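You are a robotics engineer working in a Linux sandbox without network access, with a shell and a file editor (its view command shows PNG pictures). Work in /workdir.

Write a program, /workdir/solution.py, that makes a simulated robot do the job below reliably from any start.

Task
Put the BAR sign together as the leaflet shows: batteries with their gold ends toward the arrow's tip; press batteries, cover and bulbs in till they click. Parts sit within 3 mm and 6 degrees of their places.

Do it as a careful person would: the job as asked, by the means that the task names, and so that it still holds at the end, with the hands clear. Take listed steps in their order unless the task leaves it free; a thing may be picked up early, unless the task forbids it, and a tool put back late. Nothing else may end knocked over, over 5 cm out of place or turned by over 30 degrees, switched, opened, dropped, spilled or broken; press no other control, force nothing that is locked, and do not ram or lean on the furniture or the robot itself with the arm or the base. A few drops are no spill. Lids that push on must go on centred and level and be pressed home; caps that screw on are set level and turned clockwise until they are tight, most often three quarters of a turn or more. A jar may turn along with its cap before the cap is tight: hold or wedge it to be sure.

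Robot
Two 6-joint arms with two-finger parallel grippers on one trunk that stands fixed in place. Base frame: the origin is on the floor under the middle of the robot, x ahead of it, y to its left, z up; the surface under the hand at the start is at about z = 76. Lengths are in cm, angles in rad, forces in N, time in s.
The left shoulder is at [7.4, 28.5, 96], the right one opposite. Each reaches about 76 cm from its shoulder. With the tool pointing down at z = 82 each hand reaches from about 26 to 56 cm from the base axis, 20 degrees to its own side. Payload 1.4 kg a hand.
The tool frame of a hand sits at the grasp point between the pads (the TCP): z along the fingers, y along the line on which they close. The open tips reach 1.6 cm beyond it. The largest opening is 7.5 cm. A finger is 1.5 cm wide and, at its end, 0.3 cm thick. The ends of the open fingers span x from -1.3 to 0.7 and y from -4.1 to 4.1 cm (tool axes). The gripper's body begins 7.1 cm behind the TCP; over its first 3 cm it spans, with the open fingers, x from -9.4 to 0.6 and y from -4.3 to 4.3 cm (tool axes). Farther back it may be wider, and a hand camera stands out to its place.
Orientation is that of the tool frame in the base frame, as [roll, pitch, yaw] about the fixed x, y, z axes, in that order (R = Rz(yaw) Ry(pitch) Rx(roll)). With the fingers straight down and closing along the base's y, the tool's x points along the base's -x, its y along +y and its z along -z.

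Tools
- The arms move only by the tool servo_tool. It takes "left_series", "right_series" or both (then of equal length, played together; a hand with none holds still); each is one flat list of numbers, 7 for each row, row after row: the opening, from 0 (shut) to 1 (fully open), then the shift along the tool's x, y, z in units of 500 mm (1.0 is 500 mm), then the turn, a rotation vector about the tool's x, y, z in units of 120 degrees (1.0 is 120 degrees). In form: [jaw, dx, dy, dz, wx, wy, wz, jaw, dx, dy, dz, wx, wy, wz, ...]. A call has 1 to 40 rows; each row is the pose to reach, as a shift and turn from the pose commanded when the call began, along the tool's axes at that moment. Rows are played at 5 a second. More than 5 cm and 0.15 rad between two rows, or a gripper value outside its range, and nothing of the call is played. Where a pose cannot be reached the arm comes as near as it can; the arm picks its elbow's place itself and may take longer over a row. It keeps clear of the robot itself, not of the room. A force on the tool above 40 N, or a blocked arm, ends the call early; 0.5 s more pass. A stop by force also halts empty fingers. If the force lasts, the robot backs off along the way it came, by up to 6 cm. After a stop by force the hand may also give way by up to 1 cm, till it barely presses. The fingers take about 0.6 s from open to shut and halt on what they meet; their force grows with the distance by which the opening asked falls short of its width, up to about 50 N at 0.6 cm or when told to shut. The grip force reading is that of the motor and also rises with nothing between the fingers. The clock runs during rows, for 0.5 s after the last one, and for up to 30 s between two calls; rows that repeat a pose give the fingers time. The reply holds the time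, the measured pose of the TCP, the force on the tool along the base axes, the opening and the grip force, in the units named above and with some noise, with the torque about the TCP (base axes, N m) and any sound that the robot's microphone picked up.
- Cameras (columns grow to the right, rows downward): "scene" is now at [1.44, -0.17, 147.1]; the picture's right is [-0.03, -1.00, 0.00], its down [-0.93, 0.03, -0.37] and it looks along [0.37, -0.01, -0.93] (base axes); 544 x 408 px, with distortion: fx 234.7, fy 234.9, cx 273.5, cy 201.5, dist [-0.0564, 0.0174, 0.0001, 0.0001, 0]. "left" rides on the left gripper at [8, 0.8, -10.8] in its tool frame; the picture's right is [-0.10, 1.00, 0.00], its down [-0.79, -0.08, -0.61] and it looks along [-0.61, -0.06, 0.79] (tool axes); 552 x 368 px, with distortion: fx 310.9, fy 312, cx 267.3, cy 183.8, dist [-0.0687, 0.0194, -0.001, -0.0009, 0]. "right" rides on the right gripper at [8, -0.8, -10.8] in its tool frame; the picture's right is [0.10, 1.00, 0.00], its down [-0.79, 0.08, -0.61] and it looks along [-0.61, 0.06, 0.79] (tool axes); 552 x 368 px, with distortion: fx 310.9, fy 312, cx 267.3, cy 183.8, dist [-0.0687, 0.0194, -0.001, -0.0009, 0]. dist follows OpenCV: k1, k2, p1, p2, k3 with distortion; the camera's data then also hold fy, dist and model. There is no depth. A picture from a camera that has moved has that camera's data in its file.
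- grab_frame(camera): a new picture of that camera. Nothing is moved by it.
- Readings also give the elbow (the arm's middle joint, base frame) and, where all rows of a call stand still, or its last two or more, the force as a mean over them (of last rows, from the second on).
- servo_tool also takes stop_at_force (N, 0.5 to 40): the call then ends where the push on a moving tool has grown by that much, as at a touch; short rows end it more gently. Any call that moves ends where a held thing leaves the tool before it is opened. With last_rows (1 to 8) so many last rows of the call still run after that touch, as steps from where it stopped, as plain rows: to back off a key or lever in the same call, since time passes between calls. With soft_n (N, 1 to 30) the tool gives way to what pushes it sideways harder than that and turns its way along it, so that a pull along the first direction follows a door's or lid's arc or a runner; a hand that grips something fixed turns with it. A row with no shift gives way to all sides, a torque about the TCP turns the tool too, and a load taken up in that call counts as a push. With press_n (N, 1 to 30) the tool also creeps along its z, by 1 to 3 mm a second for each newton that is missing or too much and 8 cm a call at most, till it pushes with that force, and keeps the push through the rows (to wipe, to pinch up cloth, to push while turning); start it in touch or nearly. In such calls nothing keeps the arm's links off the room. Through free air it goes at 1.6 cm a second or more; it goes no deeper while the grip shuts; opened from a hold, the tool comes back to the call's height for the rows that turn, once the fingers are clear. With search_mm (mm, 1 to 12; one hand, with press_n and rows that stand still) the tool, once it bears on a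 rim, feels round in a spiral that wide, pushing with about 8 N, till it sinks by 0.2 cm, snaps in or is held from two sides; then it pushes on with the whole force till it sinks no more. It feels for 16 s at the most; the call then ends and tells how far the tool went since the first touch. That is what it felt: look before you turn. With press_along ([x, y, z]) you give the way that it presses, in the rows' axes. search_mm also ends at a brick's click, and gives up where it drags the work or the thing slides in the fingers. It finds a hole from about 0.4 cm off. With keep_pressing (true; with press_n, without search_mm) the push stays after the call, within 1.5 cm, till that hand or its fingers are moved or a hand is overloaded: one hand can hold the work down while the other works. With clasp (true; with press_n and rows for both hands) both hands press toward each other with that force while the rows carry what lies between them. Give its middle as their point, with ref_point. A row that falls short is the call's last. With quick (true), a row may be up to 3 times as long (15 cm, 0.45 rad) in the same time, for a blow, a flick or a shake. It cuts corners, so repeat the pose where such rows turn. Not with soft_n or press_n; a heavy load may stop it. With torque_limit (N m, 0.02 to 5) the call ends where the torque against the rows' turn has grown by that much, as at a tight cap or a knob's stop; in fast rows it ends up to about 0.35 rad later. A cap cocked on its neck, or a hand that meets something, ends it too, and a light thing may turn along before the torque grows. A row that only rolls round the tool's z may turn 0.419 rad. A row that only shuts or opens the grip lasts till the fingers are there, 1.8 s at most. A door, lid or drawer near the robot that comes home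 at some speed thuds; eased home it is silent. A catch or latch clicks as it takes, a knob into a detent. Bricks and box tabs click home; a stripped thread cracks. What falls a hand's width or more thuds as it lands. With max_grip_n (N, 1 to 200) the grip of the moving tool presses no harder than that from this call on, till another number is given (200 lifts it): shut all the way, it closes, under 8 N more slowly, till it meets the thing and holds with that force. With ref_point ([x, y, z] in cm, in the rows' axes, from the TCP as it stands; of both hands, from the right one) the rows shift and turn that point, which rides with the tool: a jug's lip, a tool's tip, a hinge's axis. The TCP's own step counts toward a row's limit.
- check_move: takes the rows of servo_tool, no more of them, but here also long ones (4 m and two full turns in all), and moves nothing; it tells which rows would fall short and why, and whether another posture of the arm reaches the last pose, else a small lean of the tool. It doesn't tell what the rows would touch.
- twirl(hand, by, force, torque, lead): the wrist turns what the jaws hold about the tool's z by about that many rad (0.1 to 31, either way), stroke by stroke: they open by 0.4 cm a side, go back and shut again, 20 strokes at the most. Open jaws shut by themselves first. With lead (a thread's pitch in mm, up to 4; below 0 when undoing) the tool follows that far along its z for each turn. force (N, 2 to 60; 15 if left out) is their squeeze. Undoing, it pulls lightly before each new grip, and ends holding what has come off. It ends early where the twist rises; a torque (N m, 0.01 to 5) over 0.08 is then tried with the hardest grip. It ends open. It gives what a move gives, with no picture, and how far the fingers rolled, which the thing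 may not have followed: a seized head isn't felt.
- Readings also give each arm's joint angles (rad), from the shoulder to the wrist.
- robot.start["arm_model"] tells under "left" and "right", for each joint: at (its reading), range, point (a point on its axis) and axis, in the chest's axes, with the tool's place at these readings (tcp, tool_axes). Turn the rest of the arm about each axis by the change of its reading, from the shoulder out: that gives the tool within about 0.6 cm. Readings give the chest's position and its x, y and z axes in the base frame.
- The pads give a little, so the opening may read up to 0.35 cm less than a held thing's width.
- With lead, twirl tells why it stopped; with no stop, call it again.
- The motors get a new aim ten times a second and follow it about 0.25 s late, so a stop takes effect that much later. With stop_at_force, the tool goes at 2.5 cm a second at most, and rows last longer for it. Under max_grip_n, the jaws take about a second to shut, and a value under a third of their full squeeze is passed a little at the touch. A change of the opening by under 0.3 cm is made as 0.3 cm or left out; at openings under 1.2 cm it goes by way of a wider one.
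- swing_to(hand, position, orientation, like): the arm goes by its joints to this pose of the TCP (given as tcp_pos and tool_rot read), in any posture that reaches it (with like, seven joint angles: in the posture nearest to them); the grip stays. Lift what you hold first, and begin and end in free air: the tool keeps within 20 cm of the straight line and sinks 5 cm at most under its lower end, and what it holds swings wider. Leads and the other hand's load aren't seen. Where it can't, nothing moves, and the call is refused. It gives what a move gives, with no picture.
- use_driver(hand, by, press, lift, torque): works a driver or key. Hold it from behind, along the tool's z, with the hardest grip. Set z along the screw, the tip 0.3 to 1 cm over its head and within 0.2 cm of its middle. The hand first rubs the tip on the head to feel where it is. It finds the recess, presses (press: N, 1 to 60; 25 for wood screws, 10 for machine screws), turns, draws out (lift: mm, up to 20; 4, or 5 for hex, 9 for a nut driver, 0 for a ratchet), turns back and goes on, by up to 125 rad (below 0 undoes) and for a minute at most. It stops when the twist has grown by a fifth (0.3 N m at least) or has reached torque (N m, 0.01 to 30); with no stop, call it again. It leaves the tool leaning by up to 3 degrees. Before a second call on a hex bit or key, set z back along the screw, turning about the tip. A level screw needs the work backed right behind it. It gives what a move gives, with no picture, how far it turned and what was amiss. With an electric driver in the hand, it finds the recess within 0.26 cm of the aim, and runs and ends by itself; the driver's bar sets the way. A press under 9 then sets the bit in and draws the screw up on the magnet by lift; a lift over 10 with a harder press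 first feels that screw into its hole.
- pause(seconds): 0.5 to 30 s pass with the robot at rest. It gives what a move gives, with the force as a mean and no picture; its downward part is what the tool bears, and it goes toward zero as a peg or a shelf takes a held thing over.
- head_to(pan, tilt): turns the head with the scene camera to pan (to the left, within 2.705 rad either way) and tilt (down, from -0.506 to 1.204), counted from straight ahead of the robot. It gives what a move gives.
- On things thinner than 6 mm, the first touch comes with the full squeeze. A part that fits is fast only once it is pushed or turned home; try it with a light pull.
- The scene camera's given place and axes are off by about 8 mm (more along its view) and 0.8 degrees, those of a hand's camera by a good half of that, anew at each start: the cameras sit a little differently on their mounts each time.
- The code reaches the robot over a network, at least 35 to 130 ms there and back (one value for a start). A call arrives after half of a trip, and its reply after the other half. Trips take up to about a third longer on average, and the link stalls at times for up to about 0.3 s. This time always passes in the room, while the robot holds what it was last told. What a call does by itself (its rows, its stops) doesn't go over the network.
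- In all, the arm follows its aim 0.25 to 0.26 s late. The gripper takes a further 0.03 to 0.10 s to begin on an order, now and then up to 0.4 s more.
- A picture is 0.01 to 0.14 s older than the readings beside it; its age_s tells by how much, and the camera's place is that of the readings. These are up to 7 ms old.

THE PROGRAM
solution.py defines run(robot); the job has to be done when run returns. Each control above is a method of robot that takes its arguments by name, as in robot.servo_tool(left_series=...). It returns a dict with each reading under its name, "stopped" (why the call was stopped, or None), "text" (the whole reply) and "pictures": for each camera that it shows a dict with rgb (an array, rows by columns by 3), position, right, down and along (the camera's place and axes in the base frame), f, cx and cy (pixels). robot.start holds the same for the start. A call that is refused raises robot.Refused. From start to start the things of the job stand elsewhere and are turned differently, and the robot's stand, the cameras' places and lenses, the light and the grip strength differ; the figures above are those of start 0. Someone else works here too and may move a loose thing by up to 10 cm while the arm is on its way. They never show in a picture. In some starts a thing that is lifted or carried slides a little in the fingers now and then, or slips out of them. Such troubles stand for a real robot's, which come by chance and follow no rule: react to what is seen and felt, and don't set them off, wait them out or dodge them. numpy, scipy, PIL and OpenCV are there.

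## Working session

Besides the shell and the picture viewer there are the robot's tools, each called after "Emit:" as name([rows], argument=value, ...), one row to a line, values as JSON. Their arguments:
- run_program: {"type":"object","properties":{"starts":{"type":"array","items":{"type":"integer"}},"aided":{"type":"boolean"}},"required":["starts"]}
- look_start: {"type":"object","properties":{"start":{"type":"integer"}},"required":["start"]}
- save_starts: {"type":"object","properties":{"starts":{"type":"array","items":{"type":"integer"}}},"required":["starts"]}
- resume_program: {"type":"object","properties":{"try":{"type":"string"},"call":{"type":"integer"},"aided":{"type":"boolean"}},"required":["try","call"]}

Start 0 reads:
t: 0.0
left_tcp_pos: [27.19, 3.06, 99.33]
left_tool_rot: [-3.14, 0.007, 3.136]
left_contact_force: [0.2, 0.1, -0.2]
left_ft_torque: [-0.01, 0.02, -0.02]
left_width: 7.5
left_gripper_force: 0.0
left_joint angles: [0.813, 0.389, 0.0, 1.304, 1.443, 1.574, 0.808]
left_elbow: [14.3, 21.29, 120.4]
right_tcp_pos: [20.45, -51.52, 99.15]
right_tool_rot: [-3.131, -0.003, 3.14]
right_contact_force: [0.0, 0.3, 0.2]
right_ft_torque: [-0.02, -0.02, -0.01]
right_width: 7.5
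right_gripper_force: 0.1
right_joint angles: [-0.846, 0.049, 0.0, 1.731, 1.356, 1.58, -0.843]
right_elbow: [8.19, -32.4, 122.39]
chest position: [-0.01, -0.0, 96.01]
chest axes: [[1.0, -0.0002, 0.0], [0.0002, 1.0, 0.0], [0.0, 0.0, 1.0]]
head pan, tilt: [-0.028, 1.192]
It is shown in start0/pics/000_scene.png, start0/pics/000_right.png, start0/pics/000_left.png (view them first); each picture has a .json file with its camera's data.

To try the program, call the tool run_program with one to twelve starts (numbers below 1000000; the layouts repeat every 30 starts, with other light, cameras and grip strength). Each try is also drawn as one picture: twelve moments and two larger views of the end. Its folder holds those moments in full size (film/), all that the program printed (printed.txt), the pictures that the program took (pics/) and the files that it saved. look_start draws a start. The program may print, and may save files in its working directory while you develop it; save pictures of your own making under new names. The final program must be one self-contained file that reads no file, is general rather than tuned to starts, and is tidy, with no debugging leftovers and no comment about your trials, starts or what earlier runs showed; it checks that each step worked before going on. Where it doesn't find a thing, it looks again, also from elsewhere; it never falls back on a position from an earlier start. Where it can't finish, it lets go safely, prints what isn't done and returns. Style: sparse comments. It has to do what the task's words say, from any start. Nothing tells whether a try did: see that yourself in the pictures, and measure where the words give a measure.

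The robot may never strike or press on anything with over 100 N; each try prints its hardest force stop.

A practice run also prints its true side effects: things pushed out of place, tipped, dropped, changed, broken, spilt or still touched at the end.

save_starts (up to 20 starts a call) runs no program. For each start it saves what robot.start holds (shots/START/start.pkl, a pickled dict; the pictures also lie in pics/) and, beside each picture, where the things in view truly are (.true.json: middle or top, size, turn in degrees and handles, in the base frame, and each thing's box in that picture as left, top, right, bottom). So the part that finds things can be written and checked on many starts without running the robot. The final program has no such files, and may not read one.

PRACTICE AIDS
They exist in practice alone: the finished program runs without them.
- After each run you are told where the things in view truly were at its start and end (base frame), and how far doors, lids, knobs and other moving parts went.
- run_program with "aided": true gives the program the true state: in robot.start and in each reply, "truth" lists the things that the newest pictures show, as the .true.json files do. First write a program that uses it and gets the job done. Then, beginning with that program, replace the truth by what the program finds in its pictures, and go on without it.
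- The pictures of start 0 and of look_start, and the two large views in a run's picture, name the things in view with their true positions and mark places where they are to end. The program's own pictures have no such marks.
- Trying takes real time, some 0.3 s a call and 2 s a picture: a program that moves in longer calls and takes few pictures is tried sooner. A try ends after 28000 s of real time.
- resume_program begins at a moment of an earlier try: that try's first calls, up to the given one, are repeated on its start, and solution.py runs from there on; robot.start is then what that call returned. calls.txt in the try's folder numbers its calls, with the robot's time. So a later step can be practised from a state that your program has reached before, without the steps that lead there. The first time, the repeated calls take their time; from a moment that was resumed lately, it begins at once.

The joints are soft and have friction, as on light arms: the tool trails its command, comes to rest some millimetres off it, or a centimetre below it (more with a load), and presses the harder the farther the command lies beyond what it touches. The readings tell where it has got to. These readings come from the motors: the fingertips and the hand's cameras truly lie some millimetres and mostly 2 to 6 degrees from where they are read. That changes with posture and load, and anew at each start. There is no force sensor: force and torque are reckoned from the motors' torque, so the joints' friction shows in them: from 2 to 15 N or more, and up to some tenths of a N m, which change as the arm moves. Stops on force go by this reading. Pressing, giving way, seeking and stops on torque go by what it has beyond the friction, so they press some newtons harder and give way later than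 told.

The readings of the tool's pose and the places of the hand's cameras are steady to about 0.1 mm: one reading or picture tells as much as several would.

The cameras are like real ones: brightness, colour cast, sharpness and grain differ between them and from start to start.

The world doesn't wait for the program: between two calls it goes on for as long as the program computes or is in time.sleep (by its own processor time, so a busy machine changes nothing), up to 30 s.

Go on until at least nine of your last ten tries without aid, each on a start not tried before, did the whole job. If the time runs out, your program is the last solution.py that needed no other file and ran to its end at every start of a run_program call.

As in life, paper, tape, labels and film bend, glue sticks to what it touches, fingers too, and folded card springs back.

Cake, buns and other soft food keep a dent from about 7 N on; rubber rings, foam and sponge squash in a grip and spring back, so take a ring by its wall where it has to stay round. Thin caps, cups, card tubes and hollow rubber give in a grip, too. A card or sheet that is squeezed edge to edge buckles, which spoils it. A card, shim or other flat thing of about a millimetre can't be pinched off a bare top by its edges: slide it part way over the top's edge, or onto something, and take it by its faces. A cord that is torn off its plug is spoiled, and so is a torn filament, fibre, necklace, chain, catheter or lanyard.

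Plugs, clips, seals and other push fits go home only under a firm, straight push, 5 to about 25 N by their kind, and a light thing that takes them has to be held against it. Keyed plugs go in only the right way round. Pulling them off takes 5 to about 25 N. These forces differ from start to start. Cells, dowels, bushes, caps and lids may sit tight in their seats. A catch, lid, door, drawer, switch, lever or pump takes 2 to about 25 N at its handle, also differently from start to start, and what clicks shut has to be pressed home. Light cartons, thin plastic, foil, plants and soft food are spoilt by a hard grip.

```bash
cd /workdir; ls -laR . | head -50; cat start0/pics/*.json; nproc; free -g; python3 -c "import cv2, scipy, numpy; print(cv2.__version__, scipy.__version__, numpy.__version__)"
```

```text
.:
total 16
drwxr-xr-x  4 agent agent 4096 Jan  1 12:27 .
drwxr-xr-x 22 root  root  4096 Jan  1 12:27 ..
drwxr-xr-x  2 agent agent 4096 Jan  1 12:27 pics
drwxr-xr-x  3 agent agent 4096 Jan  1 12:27 start0

./pics:
total 8
drwxr-xr-x 2 agent agent 4096 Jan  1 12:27 .
drwxr-xr-x 4 agent agent 4096 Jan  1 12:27 ..

./start0:
total 12
drwxr-xr-x 3 agent agent 4096 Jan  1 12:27 .
drwxr-xr-x 4 agent agent 4096 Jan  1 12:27 ..
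drwxr-xr-x 2 agent agent 4096 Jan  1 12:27 pics

./start0/pics:
total 916
drwxr-xr-x 2 agent agent   4096 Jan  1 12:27 .
drwxr-xr-x 3 agent agent   4096 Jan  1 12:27 ..
-rw-r--r-- 1 agent agent    276 Jan  1  1970 000_left.json
-rw-r--r-- 1 agent agent 273911 Jan  1  1970 000_left.png
-rw-r--r-- 1 agent agent    275 Jan  1  1970 000_right.json
-rw-r--r-- 1 agent agent 285902 Jan  1  1970 000_right.png
-rw-r--r-- 1 agent agent    273 Jan  1  1970 000_scene.json
-rw-r--r-- 1 agent agent 355708 Jan  1  1970 000_scene.png
{"position": [19.11, 3.83, 110.04], "right": [0.1027, 0.9947, -0.0006], "down": [0.7832, -0.0805, 0.6165], "along": [0.6132, -0.0638, -0.7874], "f": 310.9, "cx": 267.3, "cy": 183.8, "fy": 312.0, "dist": [-0.0687, 0.0194, -0.001, -0.0009, 0], "model": "radial", "age_s": 0.045}{"position": [12.5, -52.2, 110.05], "right": [-0.0943, 0.9955, -0.0109], "down": [0.7896, 0.0814, 0.6082], "along": [0.6064, 0.0487, -0.7937], "f": 310.9, "cx": 267.3, "cy": 183.8, "fy": 312.0, "dist": [-0.0687, 0.0194, -0.001, -0.0009, 0], "model": "radial", "age_s": 0.036}{"position": [1.44, -0.17, 147.1], "right": [-0.0289, -0.9996, 0.0], "down": [-0.9285, 0.0268, -0.3704], "along": [0.3702, -0.0107, -0.9289], "f": 234.7, "cx": 273.5, "cy": 201.5, "fy": 234.9, "dist": [-0.0564, 0.0174, 0.0001, 0.0001, 0], "model": "radial", "age_s": 0.035}2
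               total        used        free      shared  buff/cache   available
Mem:               3           0           3           0           0           3
Swap:              0           0           0
4.12.0 1.16.1 2.3.5
```

View /workdir/start0/pics/000_scene.png

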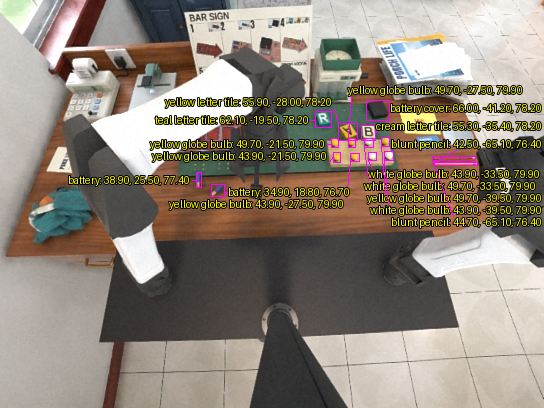

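View /workdir/start0/pics/000_right.png

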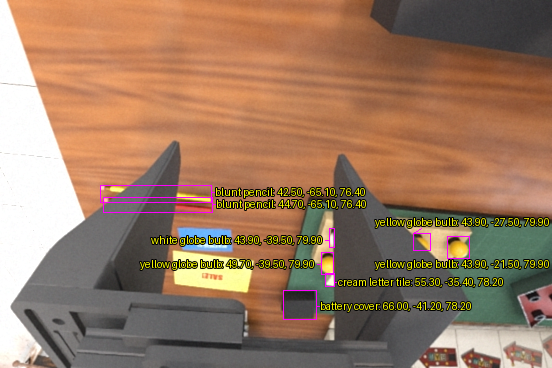

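View /workdir/start0/pics/000_left.png

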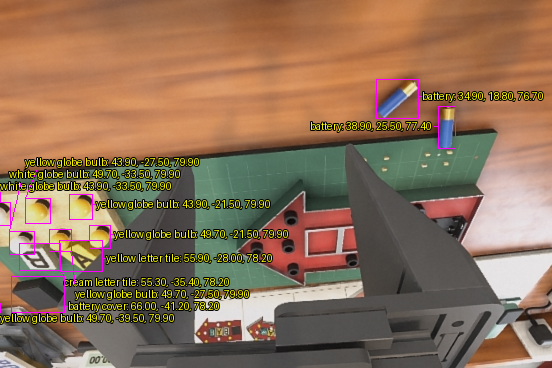

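Emit:
save_starts(starts=[0,1,2,3,4,5,6,7,8,9,10,11,12,13,14,15,16,17,18,19])

```text
shots/0: start.pkl, pics/000_scene.true.json, pics/000_right.true.json, pics/000_left.true.json
shots/1: start.pkl, pics/000_scene.true.json, pics/000_right.true.json, pics/000_left.true.json
shots/2: start.pkl, pics/000_scene.true.json, pics/000_right.true.json, pics/000_left.true.json
shots/3: start.pkl, pics/000_scene.true.json, pics/000_right.true.json, pics/000_left.true.json
shots/4: start.pkl, pics/000_scene.true.json, pics/000_right.true.json, pics/000_left.true.json
shots/5: start.pkl, pics/000_scene.true.json, pics/000_right.true.json, pics/000_left.true.json
shots/6: start.pkl, pics/000_scene.true.json, pics/000_right.true.json, pics/000_left.true.json
shots/7: start.pkl, pics/000_scene.true.json, pics/000_right.true.json, pics/000_left.true.json
shots/8: start.pkl, pics/000_scene.true.json, pics/000_right.true.json, pics/000_left.true.json
shots/9: start.pkl, pics/000_scene.true.json, pics/000_right.true.json, pics/000_left.true.json
shots/10: start.pkl, pics/000_scene.true.json, pics/000_right.true.json, pics/000_left.true.json
shots/11: start.pkl, pics/000_scene.true.json, pics/000_right.true.json, pics/000_left.true.json
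shots/12: start.pkl, pics/000_scene.true.json, pics/000_right.true.json, pics/000_left.true.json
shots/13: start.pkl, pics/000_scene.true.json, pics/000_right.true.json, pics/000_left.true.json
shots/14: start.pkl, pics/000_scene.true.json, pics/000_right.true.json, pics/000_left.true.json
shots/15: start.pkl, pics/000_scene.true.json, pics/000_right.true.json, pics/000_left.true.json
shots/16: start.pkl, pics/000_scene.true.json, pics/000_right.true.json, pics/000_left.true.json
shots/17: start.pkl, pics/000_scene.true.json, pics/000_right.true.json, pics/000_left.true.json
shots/18: start.pkl, pics/000_scene.true.json, pics/000_right.true.json, pics/000_left.true.json
shots/19: start.pkl, pics/000_scene.true.json, pics/000_right.true.json, pics/000_left.true.json
```

Emit:
look_start(start=1)

```text
t: 0.0
left_tcp_pos: [26.98, 4.47, 99.28]
left_tool_rot: [-3.139, 0.005, 3.137]
left_contact_force: [-0.4, -0.2, -0.3]
left_ft_torque: [-0.01, 0.0, 0.01]
left_width: 7.5
left_gripper_force: 0.0
left_joint angles: [0.789, 0.34, 0.0, 1.374, 1.424, 1.574, 0.785]
left_elbow: [13.6, 22.3, 120.89]
right_tcp_pos: [23.66, -48.92, 99.26]
right_tool_rot: [-3.128, 0.0, 3.141]
right_contact_force: [0.0, -0.5, 0.1]
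right_ft_torque: [0.01, 0.01, 0.03]
right_width: 7.5
right_gripper_force: 0.1
right_joint angles: [-0.702, 0.063, 0.0, 1.712, 1.358, 1.581, -0.703]
right_elbow: [8.78, -32.4, 122.3]
chest position: [-0.01, -0.01, 96.01]
chest axes: [[1.0, -0.0002, 0.0], [0.0002, 1.0, 0.0], [0.0, 0.0, 1.0]]
head pan, tilt: [0.073, 0.981]
pictures: runs/002_start1/pics/000_scene.png, runs/002_start1/pics/000_right.png, runs/002_start1/pics/000_left.png
```

```bash
cd /workdir; ls shots/0 shots/0/pics; cat shots/0/pics/000_scene.true.json; echo; python3 -c "
import pickle
s=pickle.load(open('shots/0/start.pkl','rb'))
for k,v in s.items():
    if k=='pictures':
        for c,p in v.items(): print(c,{a:(b if a!='rgb' else b.shape) for a,b in p.items()})
    else: print(k,v)
"
```

```text
shots/0:
pics
start.pkl

shots/0/pics:
000_left.json
000_left.png
000_left.true.json
000_right.json
000_right.png
000_right.true.json
000_scene.json
000_scene.png
000_scene.true.json
{"time_s": 0.0, "things": [{"name": "cream letter tile", "centre": [55.3, -35.4, 78.2], "size": [4.4, 5.4, 2.1], "yaw": -96.0, "tilt": 0, "foot_top_z": [77.2, 79.3], "box": [361, 125, 375, 140]}, {"name": "yellow letter tile", "centre": [55.9, -28.0, 78.2], "size": [4.4, 5.4, 2.1], "yaw": 111.0, "tilt": 0, "foot_top_z": [77.2, 79.3], "box": [338, 123, 357, 140]}, {"name": "teal letter tile", "centre": [62.1, -19.5, 78.2], "size": [4.4, 5.4, 2.1], "yaw": -81.0, "tilt": 0, "foot_top_z": [77.2, 79.3], "box": [315, 111, 331, 127]}, {"name": "yellow globe bulb", "centre": [43.9, -21.5, 79.9], "size": [2.5, 2.5, 4.1], "yaw": -90.0, "tilt": 0, "foot_top_z": [77.9, 82.0], "box": [333, 152, 340, 162]}, {"name": "yellow globe bulb", "centre": [49.7, -21.5, 79.9], "size": [2.5, 2.5, 4.1], "yaw": -90.0, "tilt": 0, "foot_top_z": [77.9, 82.0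], "box": [331, 138, 338, 147]}, {"name": "white globe bulb", "centre": [43.9, -33.5, 79.9], "size": [2.5, 2.5, 4.1], "yaw": -90.0, "tilt": 0, "foot_top_z": [77.9, 82.0], "box": [368, 152, 376, 160]}, {"name": "white globe bulb", "centre": [49.7, -33.5, 79.9], "size": [2.5, 2.5, 4.1], "yaw": -90.0, "tilt": 0, "foot_top_z": [77.9, 82.0], "box": [364, 138, 373, 147]}, {"name": "yellow globe bulb", "centre": [49.7, -27.5, 79.9], "size": [2.5, 2.5, 4.1], "yaw": -90.0, "tilt": 0, "foot_top_z": [77.9, 82.0], "box": [348, 138, 355, 147]}, {"name": "yellow globe bulb", "centre": [49.7, -39.5, 79.9], "size": [2.5, 2.5, 4.1], "yaw": -90.0, "tilt": 0, "foot_top_z": [77.9, 82.0], "box": [381, 137, 389, 146]}, {"name": "white globe bulb", "centre": [43.9, -39.5, 79.9], "size": [2.5, 2.5, 4.1], "yaw": -90.0, "tilt": 0, "foot_top_z": [77.9, 82.0], "box": [384, 151, 393, 160]}, {"name": "yellow globe bulb", "centre": [43.9, -27.5, 79.9], "size": [2.5, 2.5, 4.1], "yaw": -90.0, "tilt": 0, "foot_top_z": [77.9, 82.0], "box": [350, 153, 359, 161]}, {"name": "battery", "centre": [34.9, 18.8, 76.7], "size": [5.0, 1.4, 1.4], "yaw": 135.0, "tilt": 0, "foot_top_z": [76.0, 77.4], "box": [211, 184, 224, 196]}, {"name": "battery", "centre": [38.9, 25.5, 77.4], "size": [5.0, 1.4, 1.4], "yaw": -179.0, "tilt": 19, "foot_top_z": [75.9, 78.9], "box": [196, 172, 201, 187]}, {"name": "battery cover", "centre": [66.0, -41.2, 78.2], "size": [6.7, 5.9, 2.1], "yaw": 9.0, "tilt": 0, "foot_top_z": [77.2, 79.3], "box": [366, 100, 389, 120]}, {"name": "blunt pencil", "centre": [42.5, -65.1, 76.4], "size": [17.8, 0.7, 0.7], "yaw": -91.0, "tilt": 0, "foot_top_z": [76.0, 76.7], "box": [434, 162, 477, 165]}, {"name": "blunt pencil", "centre": [44.7, -65.1, 76.4], "size": [17.8, 0.7, 0.7], "yaw": -90.0, "tilt": 0, "foot_top_z":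 [76.0, 76.7], "box": [432, 156, 475, 160]}]}
stopped None
text t: 0.0
left_tcp_pos: [27.19, 3.06, 99.33]
left_tool_rot: [-3.14, 0.007, 3.136]
left_contact_force: [0.2, 0.1, -0.2]
left_ft_torque: [-0.01, 0.02, -0.02]
left_width: 7.5
left_gripper_force: 0.0
left_joint angles: [0.813, 0.389, 0.0, 1.304, 1.443, 1.574, 0.808]
left_elbow: [14.3, 21.29, 120.4]
right_tcp_pos: [20.45, -51.52, 99.15]
right_tool_rot: [-3.131, -0.003, 3.14]
right_contact_force: [0.0, 0.3, 0.2]
right_ft_torque: [-0.02, -0.02, -0.01]
right_width: 7.5
right_gripper_force: 0.1
right_joint angles: [-0.846, 0.049, 0.0, 1.731, 1.356, 1.58, -0.843]
right_elbow: [8.19, -32.4, 122.39]
chest position: [-0.01, -0.0, 96.01]
chest axes: [[1.0, -0.0002, 0.0], [0.0002, 1.0, 0.0], [0.0, 0.0, 1.0]]
head pan, tilt: [-0.028, 1.192]
t 0.0
left_tcp_pos [27.19, 3.06, 99.33]
left_tool_rot [-3.14, 0.007, 3.136]
left_contact_force [0.2, 0.1, -0.2]
left_ft_torque [-0.01, 0.02, -0.02]
left_width 7.5
left_gripper_force 0.0
left_joint angles [0.813, 0.389, 0.0, 1.304, 1.443, 1.574, 0.808]
left_elbow [14.3, 21.29, 120.4]
right_tcp_pos [20.45, -51.52, 99.15]
right_tool_rot [-3.131, -0.003, 3.14]
right_contact_force [0.0, 0.3, 0.2]
right_ft_torque [-0.02, -0.02, -0.01]
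right_width 7.5
right_gripper_force 0.1
right_joint angles [-0.846, 0.049, 0.0, 1.731, 1.356, 1.58, -0.843]
right_elbow [8.19, -32.4, 122.39]
chest position [-0.01, -0.0, 96.01]
chest axes [[1.0, -0.0002, 0.0], [0.0002, 1.0, 0.0], [0.0, 0.0, 1.0]]
head pan, tilt [-0.028, 1.192]
scene {'position': array([  1.44,  -0.17, 147.1 ]), 'right': array([-0.0289, -0.9996,  0.    ]), 'down': array([-0.9285,  0.0268, -0.3704]), 'along': array([ 0.3702, -0.0107, -0.9289]), 'f': 234.7, 'cx': 273.5, 'cy': 201.5, 'fy': 234.9, 'dist': array([-0.0564,  0.0174,  0.0001,  0.0001,  0.    ]), 'model': 'radial', 'age_s': 0.035, 'rgb': (408, 544, 3)}
right {'position': array([ 12.5 , -52.2 , 110.05]), 'right': array([-0.0943,  0.9955, -0.0109]), 'down': array([0.7896, 0.0814, 0.6082]), 'along': array([ 0.6064,  0.0487, -0.7937]), 'f': 310.9, 'cx': 267.3, 'cy': 183.8, 'fy': 312.0, 'dist': array([-0.0687,  0.0194, -0.001 , -0.0009,  0.    ]), 'model': 'radial', 'age_s': 0.036, 'rgb': (368, 552, 3)}
left {'position': array([ 19.11,   3.83, 110.04]), 'right': array([ 1.027e-01,  9.947e-01, -6.000e-04]), 'down': array([ 0.7832, -0.0805,  0.6165]), 'along': array([ 0.6132, -0.0638, -0.7874]), 'f': 310.9, 'cx': 267.3, 'cy': 183.8, 'fy': 312.0, 'dist': array([-0.0687,  0.0194, -0.001 , -0.0009,  0.    ]), 'model': 'radial', 'age_s': 0.045, 'rgb': (368, 552, 3)}
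arm_model {'left': {'at': [0.81263, 0.38903, 0.0, 1.30428, 1.44304, 1.57446, 0.80826], 'range': [[-2.58309, 3.01942], [-1.53589, 2.05949], [0.0, 0.0], [0.03491, 3.05433], [-1.53589, 1.53589], [0.03491, 3.10669], [-2.05949, 2.05949]], 'point': [[6.0, 30.0, -4.09], [7.37, 28.55, 0.0], [7.37, 28.55, 0.0], [14.26, 21.28, 24.43], [31.48, 3.09, 27.39], [34.23, 0.19, 20.01], [31.53, 3.06, 16.46]], 'axis': [[0.0, 0.0, -1.0], [0.7261, 0.6876, 0.0], [0.0, 0.0, 0.0], [0.7261, 0.6876, 0.0], [0.7261, 0.6876, 0.0], [0.6876, -0.7261, 0.0052], [-0.0062, 0.0013, 1.0]], 'slides': [False, False, False, False, False, False, False], 'tcp': [27.21, 3.06, 3.33], 'tool_axes': [[-1.0, 0.0044, -0.0063], [0.0044, 1.0, -0.0012], [0.0062, -0.0013, -1.0]]}, 'right': {'at': [-0.84596, 0.048, 0.0, 1.73119, 1.35612, 1.5804, -0.84369], 'range': [[-2.58309, 3.01942], [-1.53589, 2.05949], [0.0, 0.0], [0.03491, 3.05433], [-1.53589, 1.53589], [0.03491, 3.10669], [-2.05949, 2.05949]], 'point': [[6.0, -30.0, -4.09], [7.33, -31.5, 0.0], [7.33, -31.5, 0.0], [8.17, -32.45, 26.37], [24.88, -51.32, 27.17], [27.53, -54.31, 19.8], [24.9, -51.39, 16.24]], 'axis': [[0.0, 0.0, 1.0], [0.7486, 0.663, 0.0], [0.0, 0.0, 0.0], [0.7486, 0.663, 0.0], [0.7486, 0.663, 0.0], [-0.663, 0.7486, -0.0064], [-0.0029, -0.0111, -0.9999]], 'slides': [False, False, False, False, False, False, False], 'tcp': [20.47, -51.53, 3.16], 'tool_axes': [[-1.0, 0.0024, 0.0029], [0.0023, 0.9999, -0.0111], [-0.0029, -0.0111, -0.9999]]}}
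```

View /workdir/runs/002_start1/pics/000_scene.png

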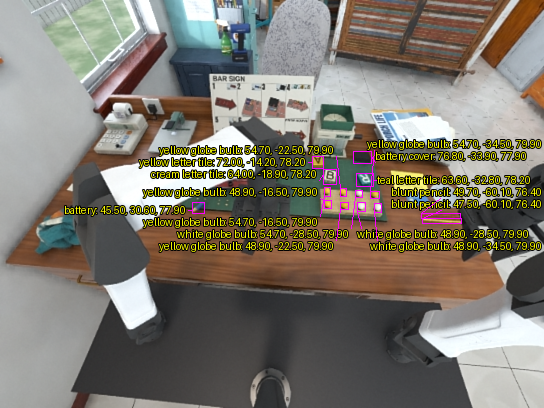

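```bash
cd /workdir; mkdir -p v; python3 -c "
import json,glob
for s in range(20):
    th={}
    for c in ['scene','left','right']:
        for t in json.load(open(f'shots/{s}/pics/000_{c}.true.json'))['things']:
            th[(t['name'],tuple(t['centre']))]=t
    print('---',s)
    bl=[]
    for k,t in sorted(th.items()):
        if 'pencil' in t['name']: continue
        if 'bulb' in t['name']: bl.append((t['name'][0],t['centre'][0],t['centre'][1])); continue
        print('  ',t['name'],t['centre'],t['size'],t['yaw'],t['tilt'], {a:b for a,b in t.items() if a not in ('name','centre','size','yaw','tilt','box','foot_top_z')})
    print('  ',bl)
" | head -90
python3 -c "
import cv2,numpy as np
ims=[cv2.imread(f'shots/{s}/pics/000_scene.png')[0:260,60:480] for s in range(12)]
cv2.imwrite('v/a.png',np.vstack([np.hstack(ims[i*4:i*4+4]) for i in range(3)]))
"
```

```text
--- 0
   battery [34.9, 18.8, 76.7] [5.0, 1.4, 1.4] 135.0 0 {}
   battery [38.9, 25.5, 77.4] [5.0, 1.4, 1.4] -179.0 19 {}
   battery cover [66.0, -41.2, 78.2] [6.7, 5.9, 2.1] 9.0 0 {}
   cream letter tile [55.3, -35.4, 78.2] [4.4, 5.4, 2.1] -96.0 0 {}
   teal letter tile [62.1, -19.5, 78.2] [4.4, 5.4, 2.1] -81.0 0 {}
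   yellow letter tile [55.9, -28.0, 78.2] [4.4, 5.4, 2.1] 111.0 0 {}
   [('w', 43.9, -39.5), ('w', 43.9, -33.5), ('w', 49.7, -33.5), ('y', 43.9, -27.5), ('y', 43.9, -21.5), ('y', 49.7, -39.5), ('y', 49.7, -27.5), ('y', 49.7, -21.5)]
--- 1
   battery [42.7, 15.1, 76.7] [5.0, 1.4, 1.4] -28.0 113 {}
   battery [45.5, 30.6, 77.9] [5.0, 1.4, 1.4] 145.0 0 {}
   battery cover [76.8, -33.9, 77.9] [6.7, 5.9, 2.1] 85.0 16 {}
   cream letter tile [64.0, -18.9, 78.2] [4.4, 5.4, 2.1] -102.0 0 {}
   teal letter tile [63.6, -32.8, 78.2] [4.4, 5.4, 2.1] 106.0 0 {}
   yellow letter tile [72.0, -14.2, 78.2] [4.4, 5.4, 2.1] 94.0 0 {}
   [('w', 48.9, -34.5), ('w', 48.9, -28.5), ('w', 54.7, -28.5), ('y', 48.9, -22.5), ('y', 48.9, -16.5), ('y', 54.7, -34.5), ('y', 54.7, -22.5), ('y', 54.7, -16.5)]
--- 2
   arrow sign [56.0, 14.9, 78.8] [35.8, 21.8, 3.3] -90.0 0 {}
   battery [35.5, 22.1, 76.7] [5.0, 1.4, 1.4] 91.0 16 {}
   battery [43.7, 17.0, 77.9] [5.0, 1.4, 1.4] -90.0 0 {}
   battery cover [69.8, -40.9, 78.2] [6.7, 5.9, 2.1] -80.0 0 {}
   cream letter tile [56.7, -32.0, 78.2] [4.4, 5.4, 2.1] -90.0 0 {}
   green project board [55.5, -5.5, 77.5] [77.0, 30.0, 3.0] -90.0 0 {}
   teal letter tile [57.9, -41.6, 78.2] [4.4, 5.4, 2.1] -141.0 0 {}
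   yellow letter tile [62.4, -23.8, 78.2] [4.4, 5.4, 2.1] 58.0 0 {}
   [('w', 43.9, -39.5), ('w', 43.9, -33.5), ('w', 49.7, -33.5), ('y', 43.9, -27.5), ('y', 43.9, -21.5), ('y', 49.7, -39.5), ('y', 49.7, -27.5), ('y', 49.7, -21.5)]
--- 3
   battery [40.1, 32.9, 76.7] [5.0, 1.4, 1.4] -143.0 0 {}
   battery [42.3, 19.4, 76.7] [5.0, 1.4, 1.4] 114.0 0 {}
   battery cover [70.3, -39.4, 78.2] [6.7, 5.9, 2.1] 102.0 18 {}
   cream letter tile [63.5, -23.7, 78.2] [4.4, 5.4, 2.1] 165.0 0 {}
   teal letter tile [71.1, -30.6, 78.2] [4.4, 5.4, 2.1] 9.0 0 {}
   yellow letter tile [70.8, -23.8, 78.2] [4.4, 5.4, 2.1] 82.0 0 {}
   [('w', 48.9, -34.5), ('w', 48.9, -28.5), ('w', 54.7, -28.5), ('y', 48.9, -22.5), ('y', 48.9, -16.5), ('y', 54.7, -34.5), ('y', 54.7, -22.5), ('y', 54.7, -16.5)]
--- 4
   arrow sign [56.0, 14.9, 78.8] [35.8, 21.8, 3.3] -90.0 0 {}
   battery [40.7, 29.3, 77.9] [5.0, 1.4, 1.4] -168.0 0 {}
   battery [42.2, 10.6, 77.9] [5.0, 1.4, 1.4] -99.0 0 {}
   battery cover [71.0, -39.7, 78.2] [6.7, 5.9, 2.1] 59.0 16 {}
   cream letter tile [57.1, -20.1, 78.2] [4.4, 5.4, 2.1] -66.0 0 {}
   teal letter tile [57.5, -43.5, 78.2] [4.4, 5.4, 2.1] 173.0 0 {}
   yellow letter tile [58.2, -30.6, 78.2] [4.4, 5.4, 2.1] 88.0 0 {}
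   [('w', 43.9, -39.5), ('w', 43.9, -33.5), ('w', 49.7, -33.5), ('y', 43.9, -27.5), ('y', 43.9, -21.5), ('y', 49.7, -39.5), ('y', 49.7, -27.5), ('y', 49.7, -21.5)]
--- 5
   arrow sign [61.0, 9.9, 78.8] [35.8, 21.8, 3.3] -90.0 0 {}
   battery [43.3, 17.5, 76.7] [5.0, 1.4, 1.4] 85.0 0 {}
   battery [48.7, 12.0, 77.9] [5.0, 1.4, 1.4] -90.0 0 {}
   battery cover [70.1, -49.5, 78.1] [6.7, 5.9, 2.1] -4.0 21 {}
   cream letter tile [71.3, -33.0, 78.2] [4.4, 5.4, 2.1] -177.0 0 {}
   green project board [60.5, -10.5, 77.5] [77.0, 30.0, 3.0] -90.0 0 {}
   teal letter tile [61.7, -45.0, 78.2] [4.4, 5.4, 2.1] -90.0 0 {}
   yellow letter tile [62.3, -27.9, 78.2] [4.4, 5.4, 2.1] 156.0 0 {}
   [('w', 48.9, -44.5), ('w', 48.9, -38.5), ('w', 54.7, -38.5), ('y', 48.9, -32.5), ('y', 48.9, -26.5), ('y', 54.7, -44.5), ('y', 54.7, -32.5), ('y', 54.7, -26.5)]
--- 6
   battery [37.5, 29.9, 76.7] [5.0, 1.4, 1.4] 78.0 0 {}
   battery [37.8, 17.2, 76.7] [5.0, 1.4, 1.4] 159.0 0 {}
   battery cover [70.4, -42.1, 78.0] [6.7, 5.9, 2.1] -22.0 16 {}
   cream letter tile [56.7, -32.0, 78.2] [4.4, 5.4, 2.1] -90.0 0 {}
   teal letter tile [55.2, -38.9, 78.2] [4.4, 5.4, 2.1] -93.0 0 {}
   yellow letter tile [61.1, -23.2, 78.2] [4.4, 5.4, 2.1] 35.0 0 {}
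   [('w', 43.9, -39.5), ('w', 43.9, -33.5), ('w', 49.7, -33.5), ('y', 43.9, -27.5), ('y', 43.9, -21.5), ('y', 49.7, -39.5), ('y', 49.7, -27.5), ('y', 49.7, -21.5)]
--- 7
   arrow sign [61.0, 9.9, 78.8] [35.8, 21.8, 3.3] -90.0 0 {}
   battery [41.4, 8.9, 76.7] [5.0, 1.4, 1.4] 140.0 84 {}
   battery [43.3, 19.9, 76.7] [5.0, 1.4, 1.4] -58.0 0 {}
   battery cover [71.3, -42.0, 78.2] [6.7, 5.9, 2.1] -90.0 0 {}
   cream letter tile [70.7, -33.7, 78.2] [4.4, 5.4, 2.1] 162.0 0 {}
   teal letter tile [60.8, -36.7, 78.2] [4.4, 5.4, 2.1] -34.0 0 {}
   yellow letter tile [66.3, -24.7, 78.2] [4.4, 5.4, 2.1] 138.0 0 {}
   [('w', 48.9, -44.5), ('w', 48.9, -38.5), ('w', 54.7, -38.5), ('y', 48.9, -32.5), ('y', 48.9, -26.5), ('y', 54.7, -44.5), ('y', 54.7, -32.5), ('y', 54.7, -26.5)]
--- 8
   battery [39.7, 21.7, 76.7] [5.0, 1.4, 1.4] 122.0 0 {}
   battery [43.4, 12.4, 77.3] [5.0, 1.4, 1.4] -154.0 24 {}
   battery cover [76.4, -44.4, 78.0] [6.7, 5.9, 2.1] 85.0 18 {}
   cream letter tile [71.5, -25.9, 78.2] [4.4, 5.4, 2.1] 61.0 0 {}
   teal letter tile [65.2, -49.8, 78.0] [4.4, 5.4, 2.1] 27.0 19 {}
   yellow letter tile [62.3, -30.5, 78.2] [4.4, 5.4, 2.1] -82.0 0 {}
   [('w', 48.9, -44.5), ('w', 48.9, -38.5), ('w', 54.7, -38.5), ('y', 48.9, -32.5), ('y', 48.9, -26.5), ('y', 54.7, -44.5), ('y', 54.7, -32.5), ('y', 54.7, -26.5)]
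--- 9
   arrow sign [61.0, 9.9, 78.8] [35.8, 21.8, 3.3] -90.0 0 {}
   battery [40.1, 20.9, 76.7] [5.0, 1.4, 1.4] 145.0 0 {}
   battery [42.2, 10.7, 76.7] [5.0, 1.4, 1.4] 141.0 0 {}
   battery cover [70.2, -40.6, 78.2] [6.7, 5.9, 2.1] 36.0 0 {}
   cream letter tile [61.0, -46.9, 78.2] [4.4, 5.4, 2.1] -85.0 0 {}
   green project board [60.5, -10.5, 77.5] [77.0, 30.0, 3.0] -90.0 0 {}
   teal letter tile [63.9, -29.9, 78.2] [4.4, 5.4, 2.1] -4.0 0 {}
   yellow letter tile [71.0, -31.0, 78.2] [4.4, 5.4, 2.1] -90.0 0 {}
   [('w', 48.9, -44.5), ('w', 48.9, -38.5), ('w', 54.7, -38.5), ('y', 48.9, -32.5), ('y', 48.9, -26.5), ('y', 54.7, -44.5), ('y', 54.7, -32.5), ('y', 54.7, -26.5)]
--- 10
   battery [40.4, 13.2, 76.7] [5.0, 1.4, 1.4] -39.0 157 {}Exception ignored on flushing sys.stdout:
BrokenPipeError: [Errno 32] Broken pipe
```

View /workdir/v/a.png

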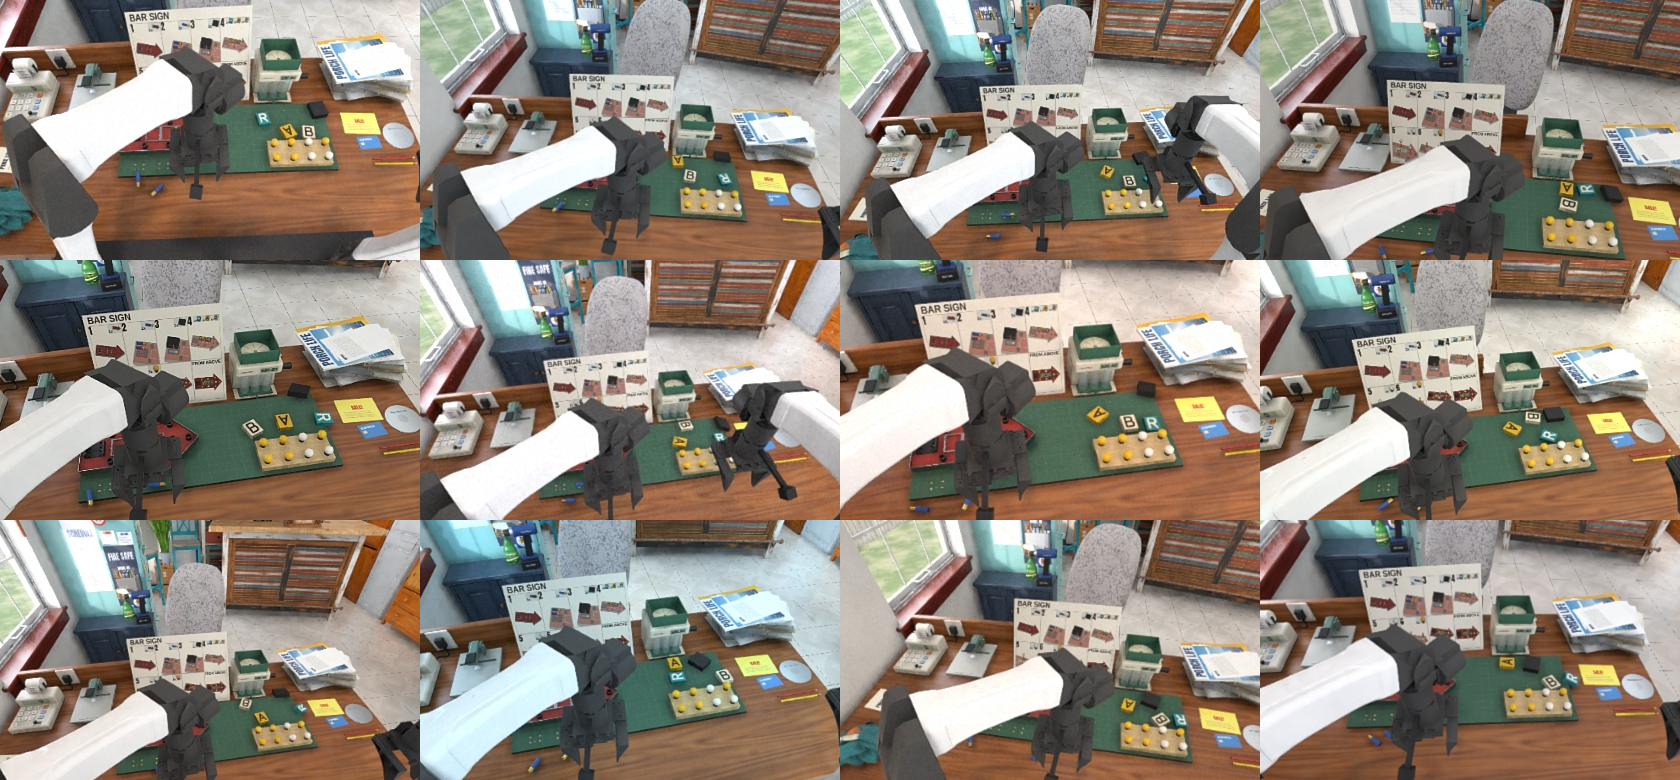

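```bash
cd /workdir; cat > solution.py <<'EOF'
import numpy as np, pickle
from scipy.spatial.transform import Rotation as Rot

def rpy(r): return Rot.from_euler('xyz', r).as_matrix()
DOWN = np.diag([-1., 1., -1.])
def Rz(a): return Rot.from_euler('z', a).as_matrix()
def Ry(a): return Rot.from_euler('y', a).as_matrix()

class Arm:
    def __init__(s, robot, side):
        s.r, s.side = robot, side
        s.p = np.array(robot.start[side + '_tcp_pos'], float)
        s.R = rpy(robot.start[side + '_tool_rot'])
        s.jaw = 1.0
    def go(s, p, R, jaw=None, **kw):
        p = np.array(p, float)
        if jaw is not None: s.jaw = jaw
        d = s.R.T @ (p - s.p); w = Rot.from_matrix(s.R.T @ R).as_rotvec()
        n = int(max(np.linalg.norm(d) / 3, np.linalg.norm(w) / 0.12)) + 1
        rows = []
        for i in list(range(1, n + 1)) + [n]:
            rows += [s.jaw] + list(d * i / n / 50) + list(w * i / n / (2 * np.pi / 3))
        out = s.r.servo_tool(**{s.side + '_series': [float(x) for x in rows]}, **kw)
        s.p, s.R = p, R
        print(s.side, p.round(2), np.array(out[s.side + '_tcp_pos']) - p, np.degrees(Rot.from_matrix(rpy(out[s.side + '_tool_rot']) @ R.T).as_rotvec()).round(2), out['stopped'], list(out['pictures']))
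        return out

def run(robot):
    L, R = Arm(robot, 'left'), Arm(robot, 'right')
    log = []
    def shot(c):
        o = robot.grab_frame(camera=c); log.append(o); return o
    o = L.go([25, 45, 102], DOWN); print(o['text'])
    o = robot.head_to(pan=0.0, tilt=0.9); print(o['text'])
    o = shot('scene'); print(o['text']); print(o.keys())
    L.go([45, 15, 102], DOWN); shot('left')
    L.go([52, 15, 92], DOWN); shot('left')
    L.go([58, 15, 100], Ry(-0.6) @ DOWN); shot('left')
    L.go([62, 20, 100], Ry(-0.6) @ DOWN); shot('left')
    L.go([62, 5, 100], Ry(-0.6) @ DOWN); shot('left')
    L.go([62, -5, 100], Ry(-0.6) @ DOWN); shot('left')
    L.go([55, 25, 90], Ry(0.4) @ DOWN); shot('left')
    L.go([55, 15, 90], Ry(0.4) @ DOWN); shot('left')
    L.go([55, 5, 90], Ry(0.4) @ DOWN); shot('left')
    L.go([25, 45, 102], DOWN)
    R.go([50, -30, 95], DOWN); shot('right')
    R.go([56, -30, 90], Ry(0.3) @ DOWN); shot('right')
    R.go([45, -30, 90], Ry(0.3) @ DOWN); shot('right')
    pickle.dump(log, open('log.pkl', 'wb'))
EOF
```

```text
(no output)
```

Emit:
run_program(starts=[0], aided=true)

```text
start 0: the program ran to its end; ended at 32 s after 28 calls; force stops 0; side effects: none; picture: runs/003_start0/film.png
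truly, at the start (base frame, cm): cream letter tile middle [55.3, -35.4, 78.2], turned -96.0 degrees; yellow letter tile middle [55.9, -28.0, 78.2], turned 111.0 degrees; teal letter tile middle [62.1, -19.5, 78.2], turned -81.0 degrees; yellow globe bulb middle [43.9, -21.5, 79.9], turned -90.0 degrees; yellow globe bulb middle [49.7, -21.5, 79.9], turned -90.0 degrees; white globe bulb middle [43.9, -33.5, 79.9], turned -90.0 degrees; white globe bulb middle [49.7, -33.5, 79.9], turned -90.0 degrees; yellow globe bulb middle [49.7, -27.5, 79.9], turned -90.0 degrees; yellow globe bulb middle [49.7, -39.5, 79.9], turned -90.0 degrees; white globe bulb middle [43.9, -39.5, 79.9], turned -90.0 degrees; yellow globe bulb middle [43.9, -27.5, 79.9], turned -90.0 degrees; battery middle [34.9, 18.8, 76.7], turned 135.0 degrees; battery middle [38.9, 25.5, 77.4], turned -179.0 degrees; battery cover middle [66.0, -41.2, 78.2], turned 9.0 degrees; blunt pencil middle [42.5, -65.1, 76.4], turned -91.0 degrees; blunt pencil middle [44.7, -65.1, 76.4], turned -90.0 degrees
truly, at the end (base frame, cm): cream letter tile middle [55.3, -35.4, 78.2], turned -96.0 degrees; yellow letter tile middle [55.9, -28.0, 78.2], turned 111.0 degrees; teal letter tile middle [62.1, -19.5, 78.2], turned -81.0 degrees; yellow globe bulb middle [43.9, -21.5, 79.9], turned -90.0 degrees; yellow globe bulb middle [49.7, -21.5, 79.9], turned -90.0 degrees; white globe bulb middle [43.9, -33.5, 79.9], turned -90.0 degrees; white globe bulb middle [49.7, -33.5, 79.9], turned -90.0 degrees; yellow globe bulb middle [49.7, -27.5, 79.9], turned -90.0 degrees; yellow globe bulb middle [49.7, -39.5, 79.9], turned -90.0 degrees; white globe bulb middle [43.9, -39.5, 79.9], turned -90.0 degrees; yellow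 globe bulb middle [43.9, -27.5, 79.9], turned -90.0 degrees; battery middle [34.9, 18.8, 76.7], turned 135.0 degrees; battery middle [38.9, 25.5, 77.4], turned -179.0 degrees; battery cover middle [66.0, -41.2, 78.2], turned 9.0 degrees; teal t-shirt middle [29.1, 68.9, 79.1], its own corners (two of the hem, then the upper outer ends) [[25.9, 67.8, 76.9], [28.5, 67.1, 76.1], [34.9, 60.3, 76.1], [26.4, 78.9, 76.2]], the middle of its top edge [33.5, 70.6, 76.2], 21% lying open; green project board middle [55.5, -5.5, 77.5], turned -90.0 degrees
p_pos: [25.03, 45.1, 102.01]
left_tool_rot: [3.13, 0.0, 3.138]
left_contact_force: [1.6, 1.3, 0.7]
left_ft_torque: [0.02, -0.01, -0.07]
left_width: 7.5
left_gripper_force: 0.0
left_joint angles: [-0.565, 0.028, 0.0, 1.639, 1.47, 1.581, -0.569]
left_elbow: [8.31, 31.5, 122.39]
right_tcp_pos: [20.46, -51.52, 99.15]
right_tool_rot: [-3.131, -0.003, 3.14]
right_contact_force: [0.7, 0.4, 0.2]
right_ft_torque: [0.0, -0.01, -0.01]
right_width: 7.5
right_gripper_force: 0.0
right_joint angles: [-0.846, 0.049, 0.0, 1.731, 1.356, 1.581, -0.843]
right_elbow: [8.19, -32.4, 122.39]
left joints allow a turn about the tool's z of: [1.396, -2.793]
chest position: [-0.01, -0.0, 96.01]
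chest axes: [[1.0, 0.0, 0.0], [0.0, 1.0, 0.0], [0.0, 0.0, 1.0]]
head pan, tilt: [-0.028, 1.192]
t: 5.1
left_tcp_pos: [24.99, 45.13, 102.01]
left_tool_rot: [3.131, 0.0, 3.14]
left_contact_force: [-1.0, -1.4, -1.0]
left_ft_torque: [0.06, -0.01, 0.03]
left_width: 7.5
left_gripper_force: 0.1
left_joint angles: [-0.569, 0.028, 0.0, 1.637, 1.47, 1.58, -0.571]
left_elbow: [8.31, 31.5, 122.39]
right_tcp_pos: [20.46, -51.52, 99.14]
right_tool_rot: [-3.131, -0.003, 3.14]
right_contact_force: [-0.2, -0.4, -0.4]
right_ft_torque: [0.03, 0.01, -0.03]
right_width: 7.5
right_gripper_force: 0.1
right_joint angles: [-0.846, 0.049, 0.0, 1.731, 1.356, 1.581, -0.843]
right_elbow: [8.19, -32.4, 122.39]
chest position: [-0.01, -0.0, 96.01]
chest axes: [[1.0, 0.0, 0.0], [0.0, 1.0, 0.0], [0.0, 0.0, 1.0]]
head pan, tilt: [-0.002, 0.899]
taken
dict_keys(['stopped', 'text', 'taken', 'truth', 'pictures'])
left [ 45.  15. 102.] [-7.64 11.77 -0.14] [ 0.21 -0.29 -0.21] None []
left [52. 15. 92.] [-7.82 11.57  0.15] [ 0.21  0.11 -0.09] None []
left [ 58.  15. 100.] [-7.69 11.68 -0.2 ] [-0.08  0.17  0.27] None []
left [ 62.  20. 100.] [-7.74 11.54  0.02] [ 0.17 -0.52  0.44] None []
left [ 62.   5. 100.] [-7.65 11.58  0.08] [-0.08 -0.4  -0.03] None []
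left [ 62.  -5. 100.] [-7.72 11.56  0.14] [-0.17 -0.4  -0.09] None []
left [55. 25. 90.] [-4.24 -2.9   4.76] [  0.4  -28.93   0.27] None []
left [55. 15. 90.] [-4.36  4.68  4.51] [ -0.23 -28.99  -0.06] None []
left [55.  5. 90.] [-4.45 13.1   4.33] [-5.200e-01 -2.922e+01 -2.000e-02] None []
left [ 25.  45. 102.] [ -6.91  12.82 -11.83] [  0.2  -28.82   0.45] None []
right [ 50. -30.  95.] [-2.53 -1.84  0.37] [ 0.09 -0.17 -0.09] None []
right [ 56. -30.  90.] [-8.35 -1.83  5.17] [  0.08 -17.48  -0.1 ] None []
right [ 45. -30.  90.] [-7.72 -1.58  1.63] [  0.06 -17.02  -0.22] None []
```

```bash
cd /workdir; ls -R runs/003_start0; cat runs/003_start0/calls.txt | cut -c1-300; head -30 runs/003_start0/printed.txt
```

```text
runs/003_start0:
calls.txt
film
film.png
log.pkl
pics
printed.txt
solution.py

runs/003_start0/film:
00_0s.png
01_5s.png
02_5s.png
03_5s.png
04_12s.png
05_12s.png
06_17s.png
07_17s.png
08_26s.png
09_32s.png
10_32s.png
11_32s.png

runs/003_start0/pics:
000_left.json
000_left.png
000_right.json
000_right.png
000_scene.json
000_scene.png
004_scene.json
004_scene.png
006_left.json
006_left.png
008_left.json
008_left.png
011_left.json
011_left.png
013_left.json
013_left.png
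015_left.json
015_left.png
018_left.json
018_left.png
020_left.json
020_left.png
022_left.json
022_left.png
024_left.json
024_left.png
028_right.json
028_right.png
030_right.json
030_right.png
033_right.json
033_right.png
1 3.8 s servo_tool
2 5.1 s head_to
3 5.2 s grab_frame
4 7.6 s servo_tool
5 7.8 s grab_frame
6 9.6 s servo_tool
7 9.7 s grab_frame
8 11.8 s servo_tool
9 11.9 s grab_frame
10 13.3 s servo_tool
11 13.4 s grab_frame
12 15.5 s servo_tool
13 15.6 s grab_frame
14 17.3 s servo_tool
15 17.4 s grab_frame
16 19.2 s servo_tool
17 19.4 s grab_frame
18 20.4 s servo_tool
19 20.6 s grab_frame
20 21.4 s servo_tool
21 21.6 s grab_frame
22 26.0 s servo_tool
23 29.2 s servo_tool
24 29.4 s grab_frame
25 30.2 s servo_tool
26 30.3 s grab_frame
27 31.9 s servo_tool
28 32.1 s grab_frame
left [ 25.  45. 102.] [0.03 0.1  0.01] [ 0.66 -0.   -0.21] None []
t: 3.8
left_tcp_pos: [25.03, 45.1, 102.01]
left_tool_rot: [3.13, 0.0, 3.138]
left_contact_force: [1.6, 1.3, 0.7]
left_ft_torque: [0.02, -0.01, -0.07]
left_width: 7.5
left_gripper_force: 0.0
left_joint angles: [-0.565, 0.028, 0.0, 1.639, 1.47, 1.581, -0.569]
left_elbow: [8.31, 31.5, 122.39]
right_tcp_pos: [20.46, -51.52, 99.15]
right_tool_rot: [-3.131, -0.003, 3.14]
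right_contact_force: [0.7, 0.4, 0.2]
right_ft_torque: [0.0, -0.01, -0.01]
right_width: 7.5
right_gripper_force: 0.0
right_joint angles: [-0.846, 0.049, 0.0, 1.731, 1.356, 1.581, -0.843]
right_elbow: [8.19, -32.4, 122.39]
left joints allow a turn about the tool's z of: [1.396, -2.793]
chest position: [-0.01, -0.0, 96.01]
chest axes: [[1.0, 0.0, 0.0], [0.0, 1.0, 0.0], [0.0, 0.0, 1.0]]
head pan, tilt: [-0.028, 1.192]
t: 5.1
left_tcp_pos: [24.99, 45.13, 102.01]
left_tool_rot: [3.131, 0.0, 3.14]
left_contact_force: [-1.0, -1.4, -1.0]
left_ft_torque: [0.06, -0.01, 0.03]
left_width: 7.5
left_gripper_force: 0.1
left_joint angles: [-0.569, 0.028, 0.0, 1.637, 1.47, 1.58, -0.571]
```

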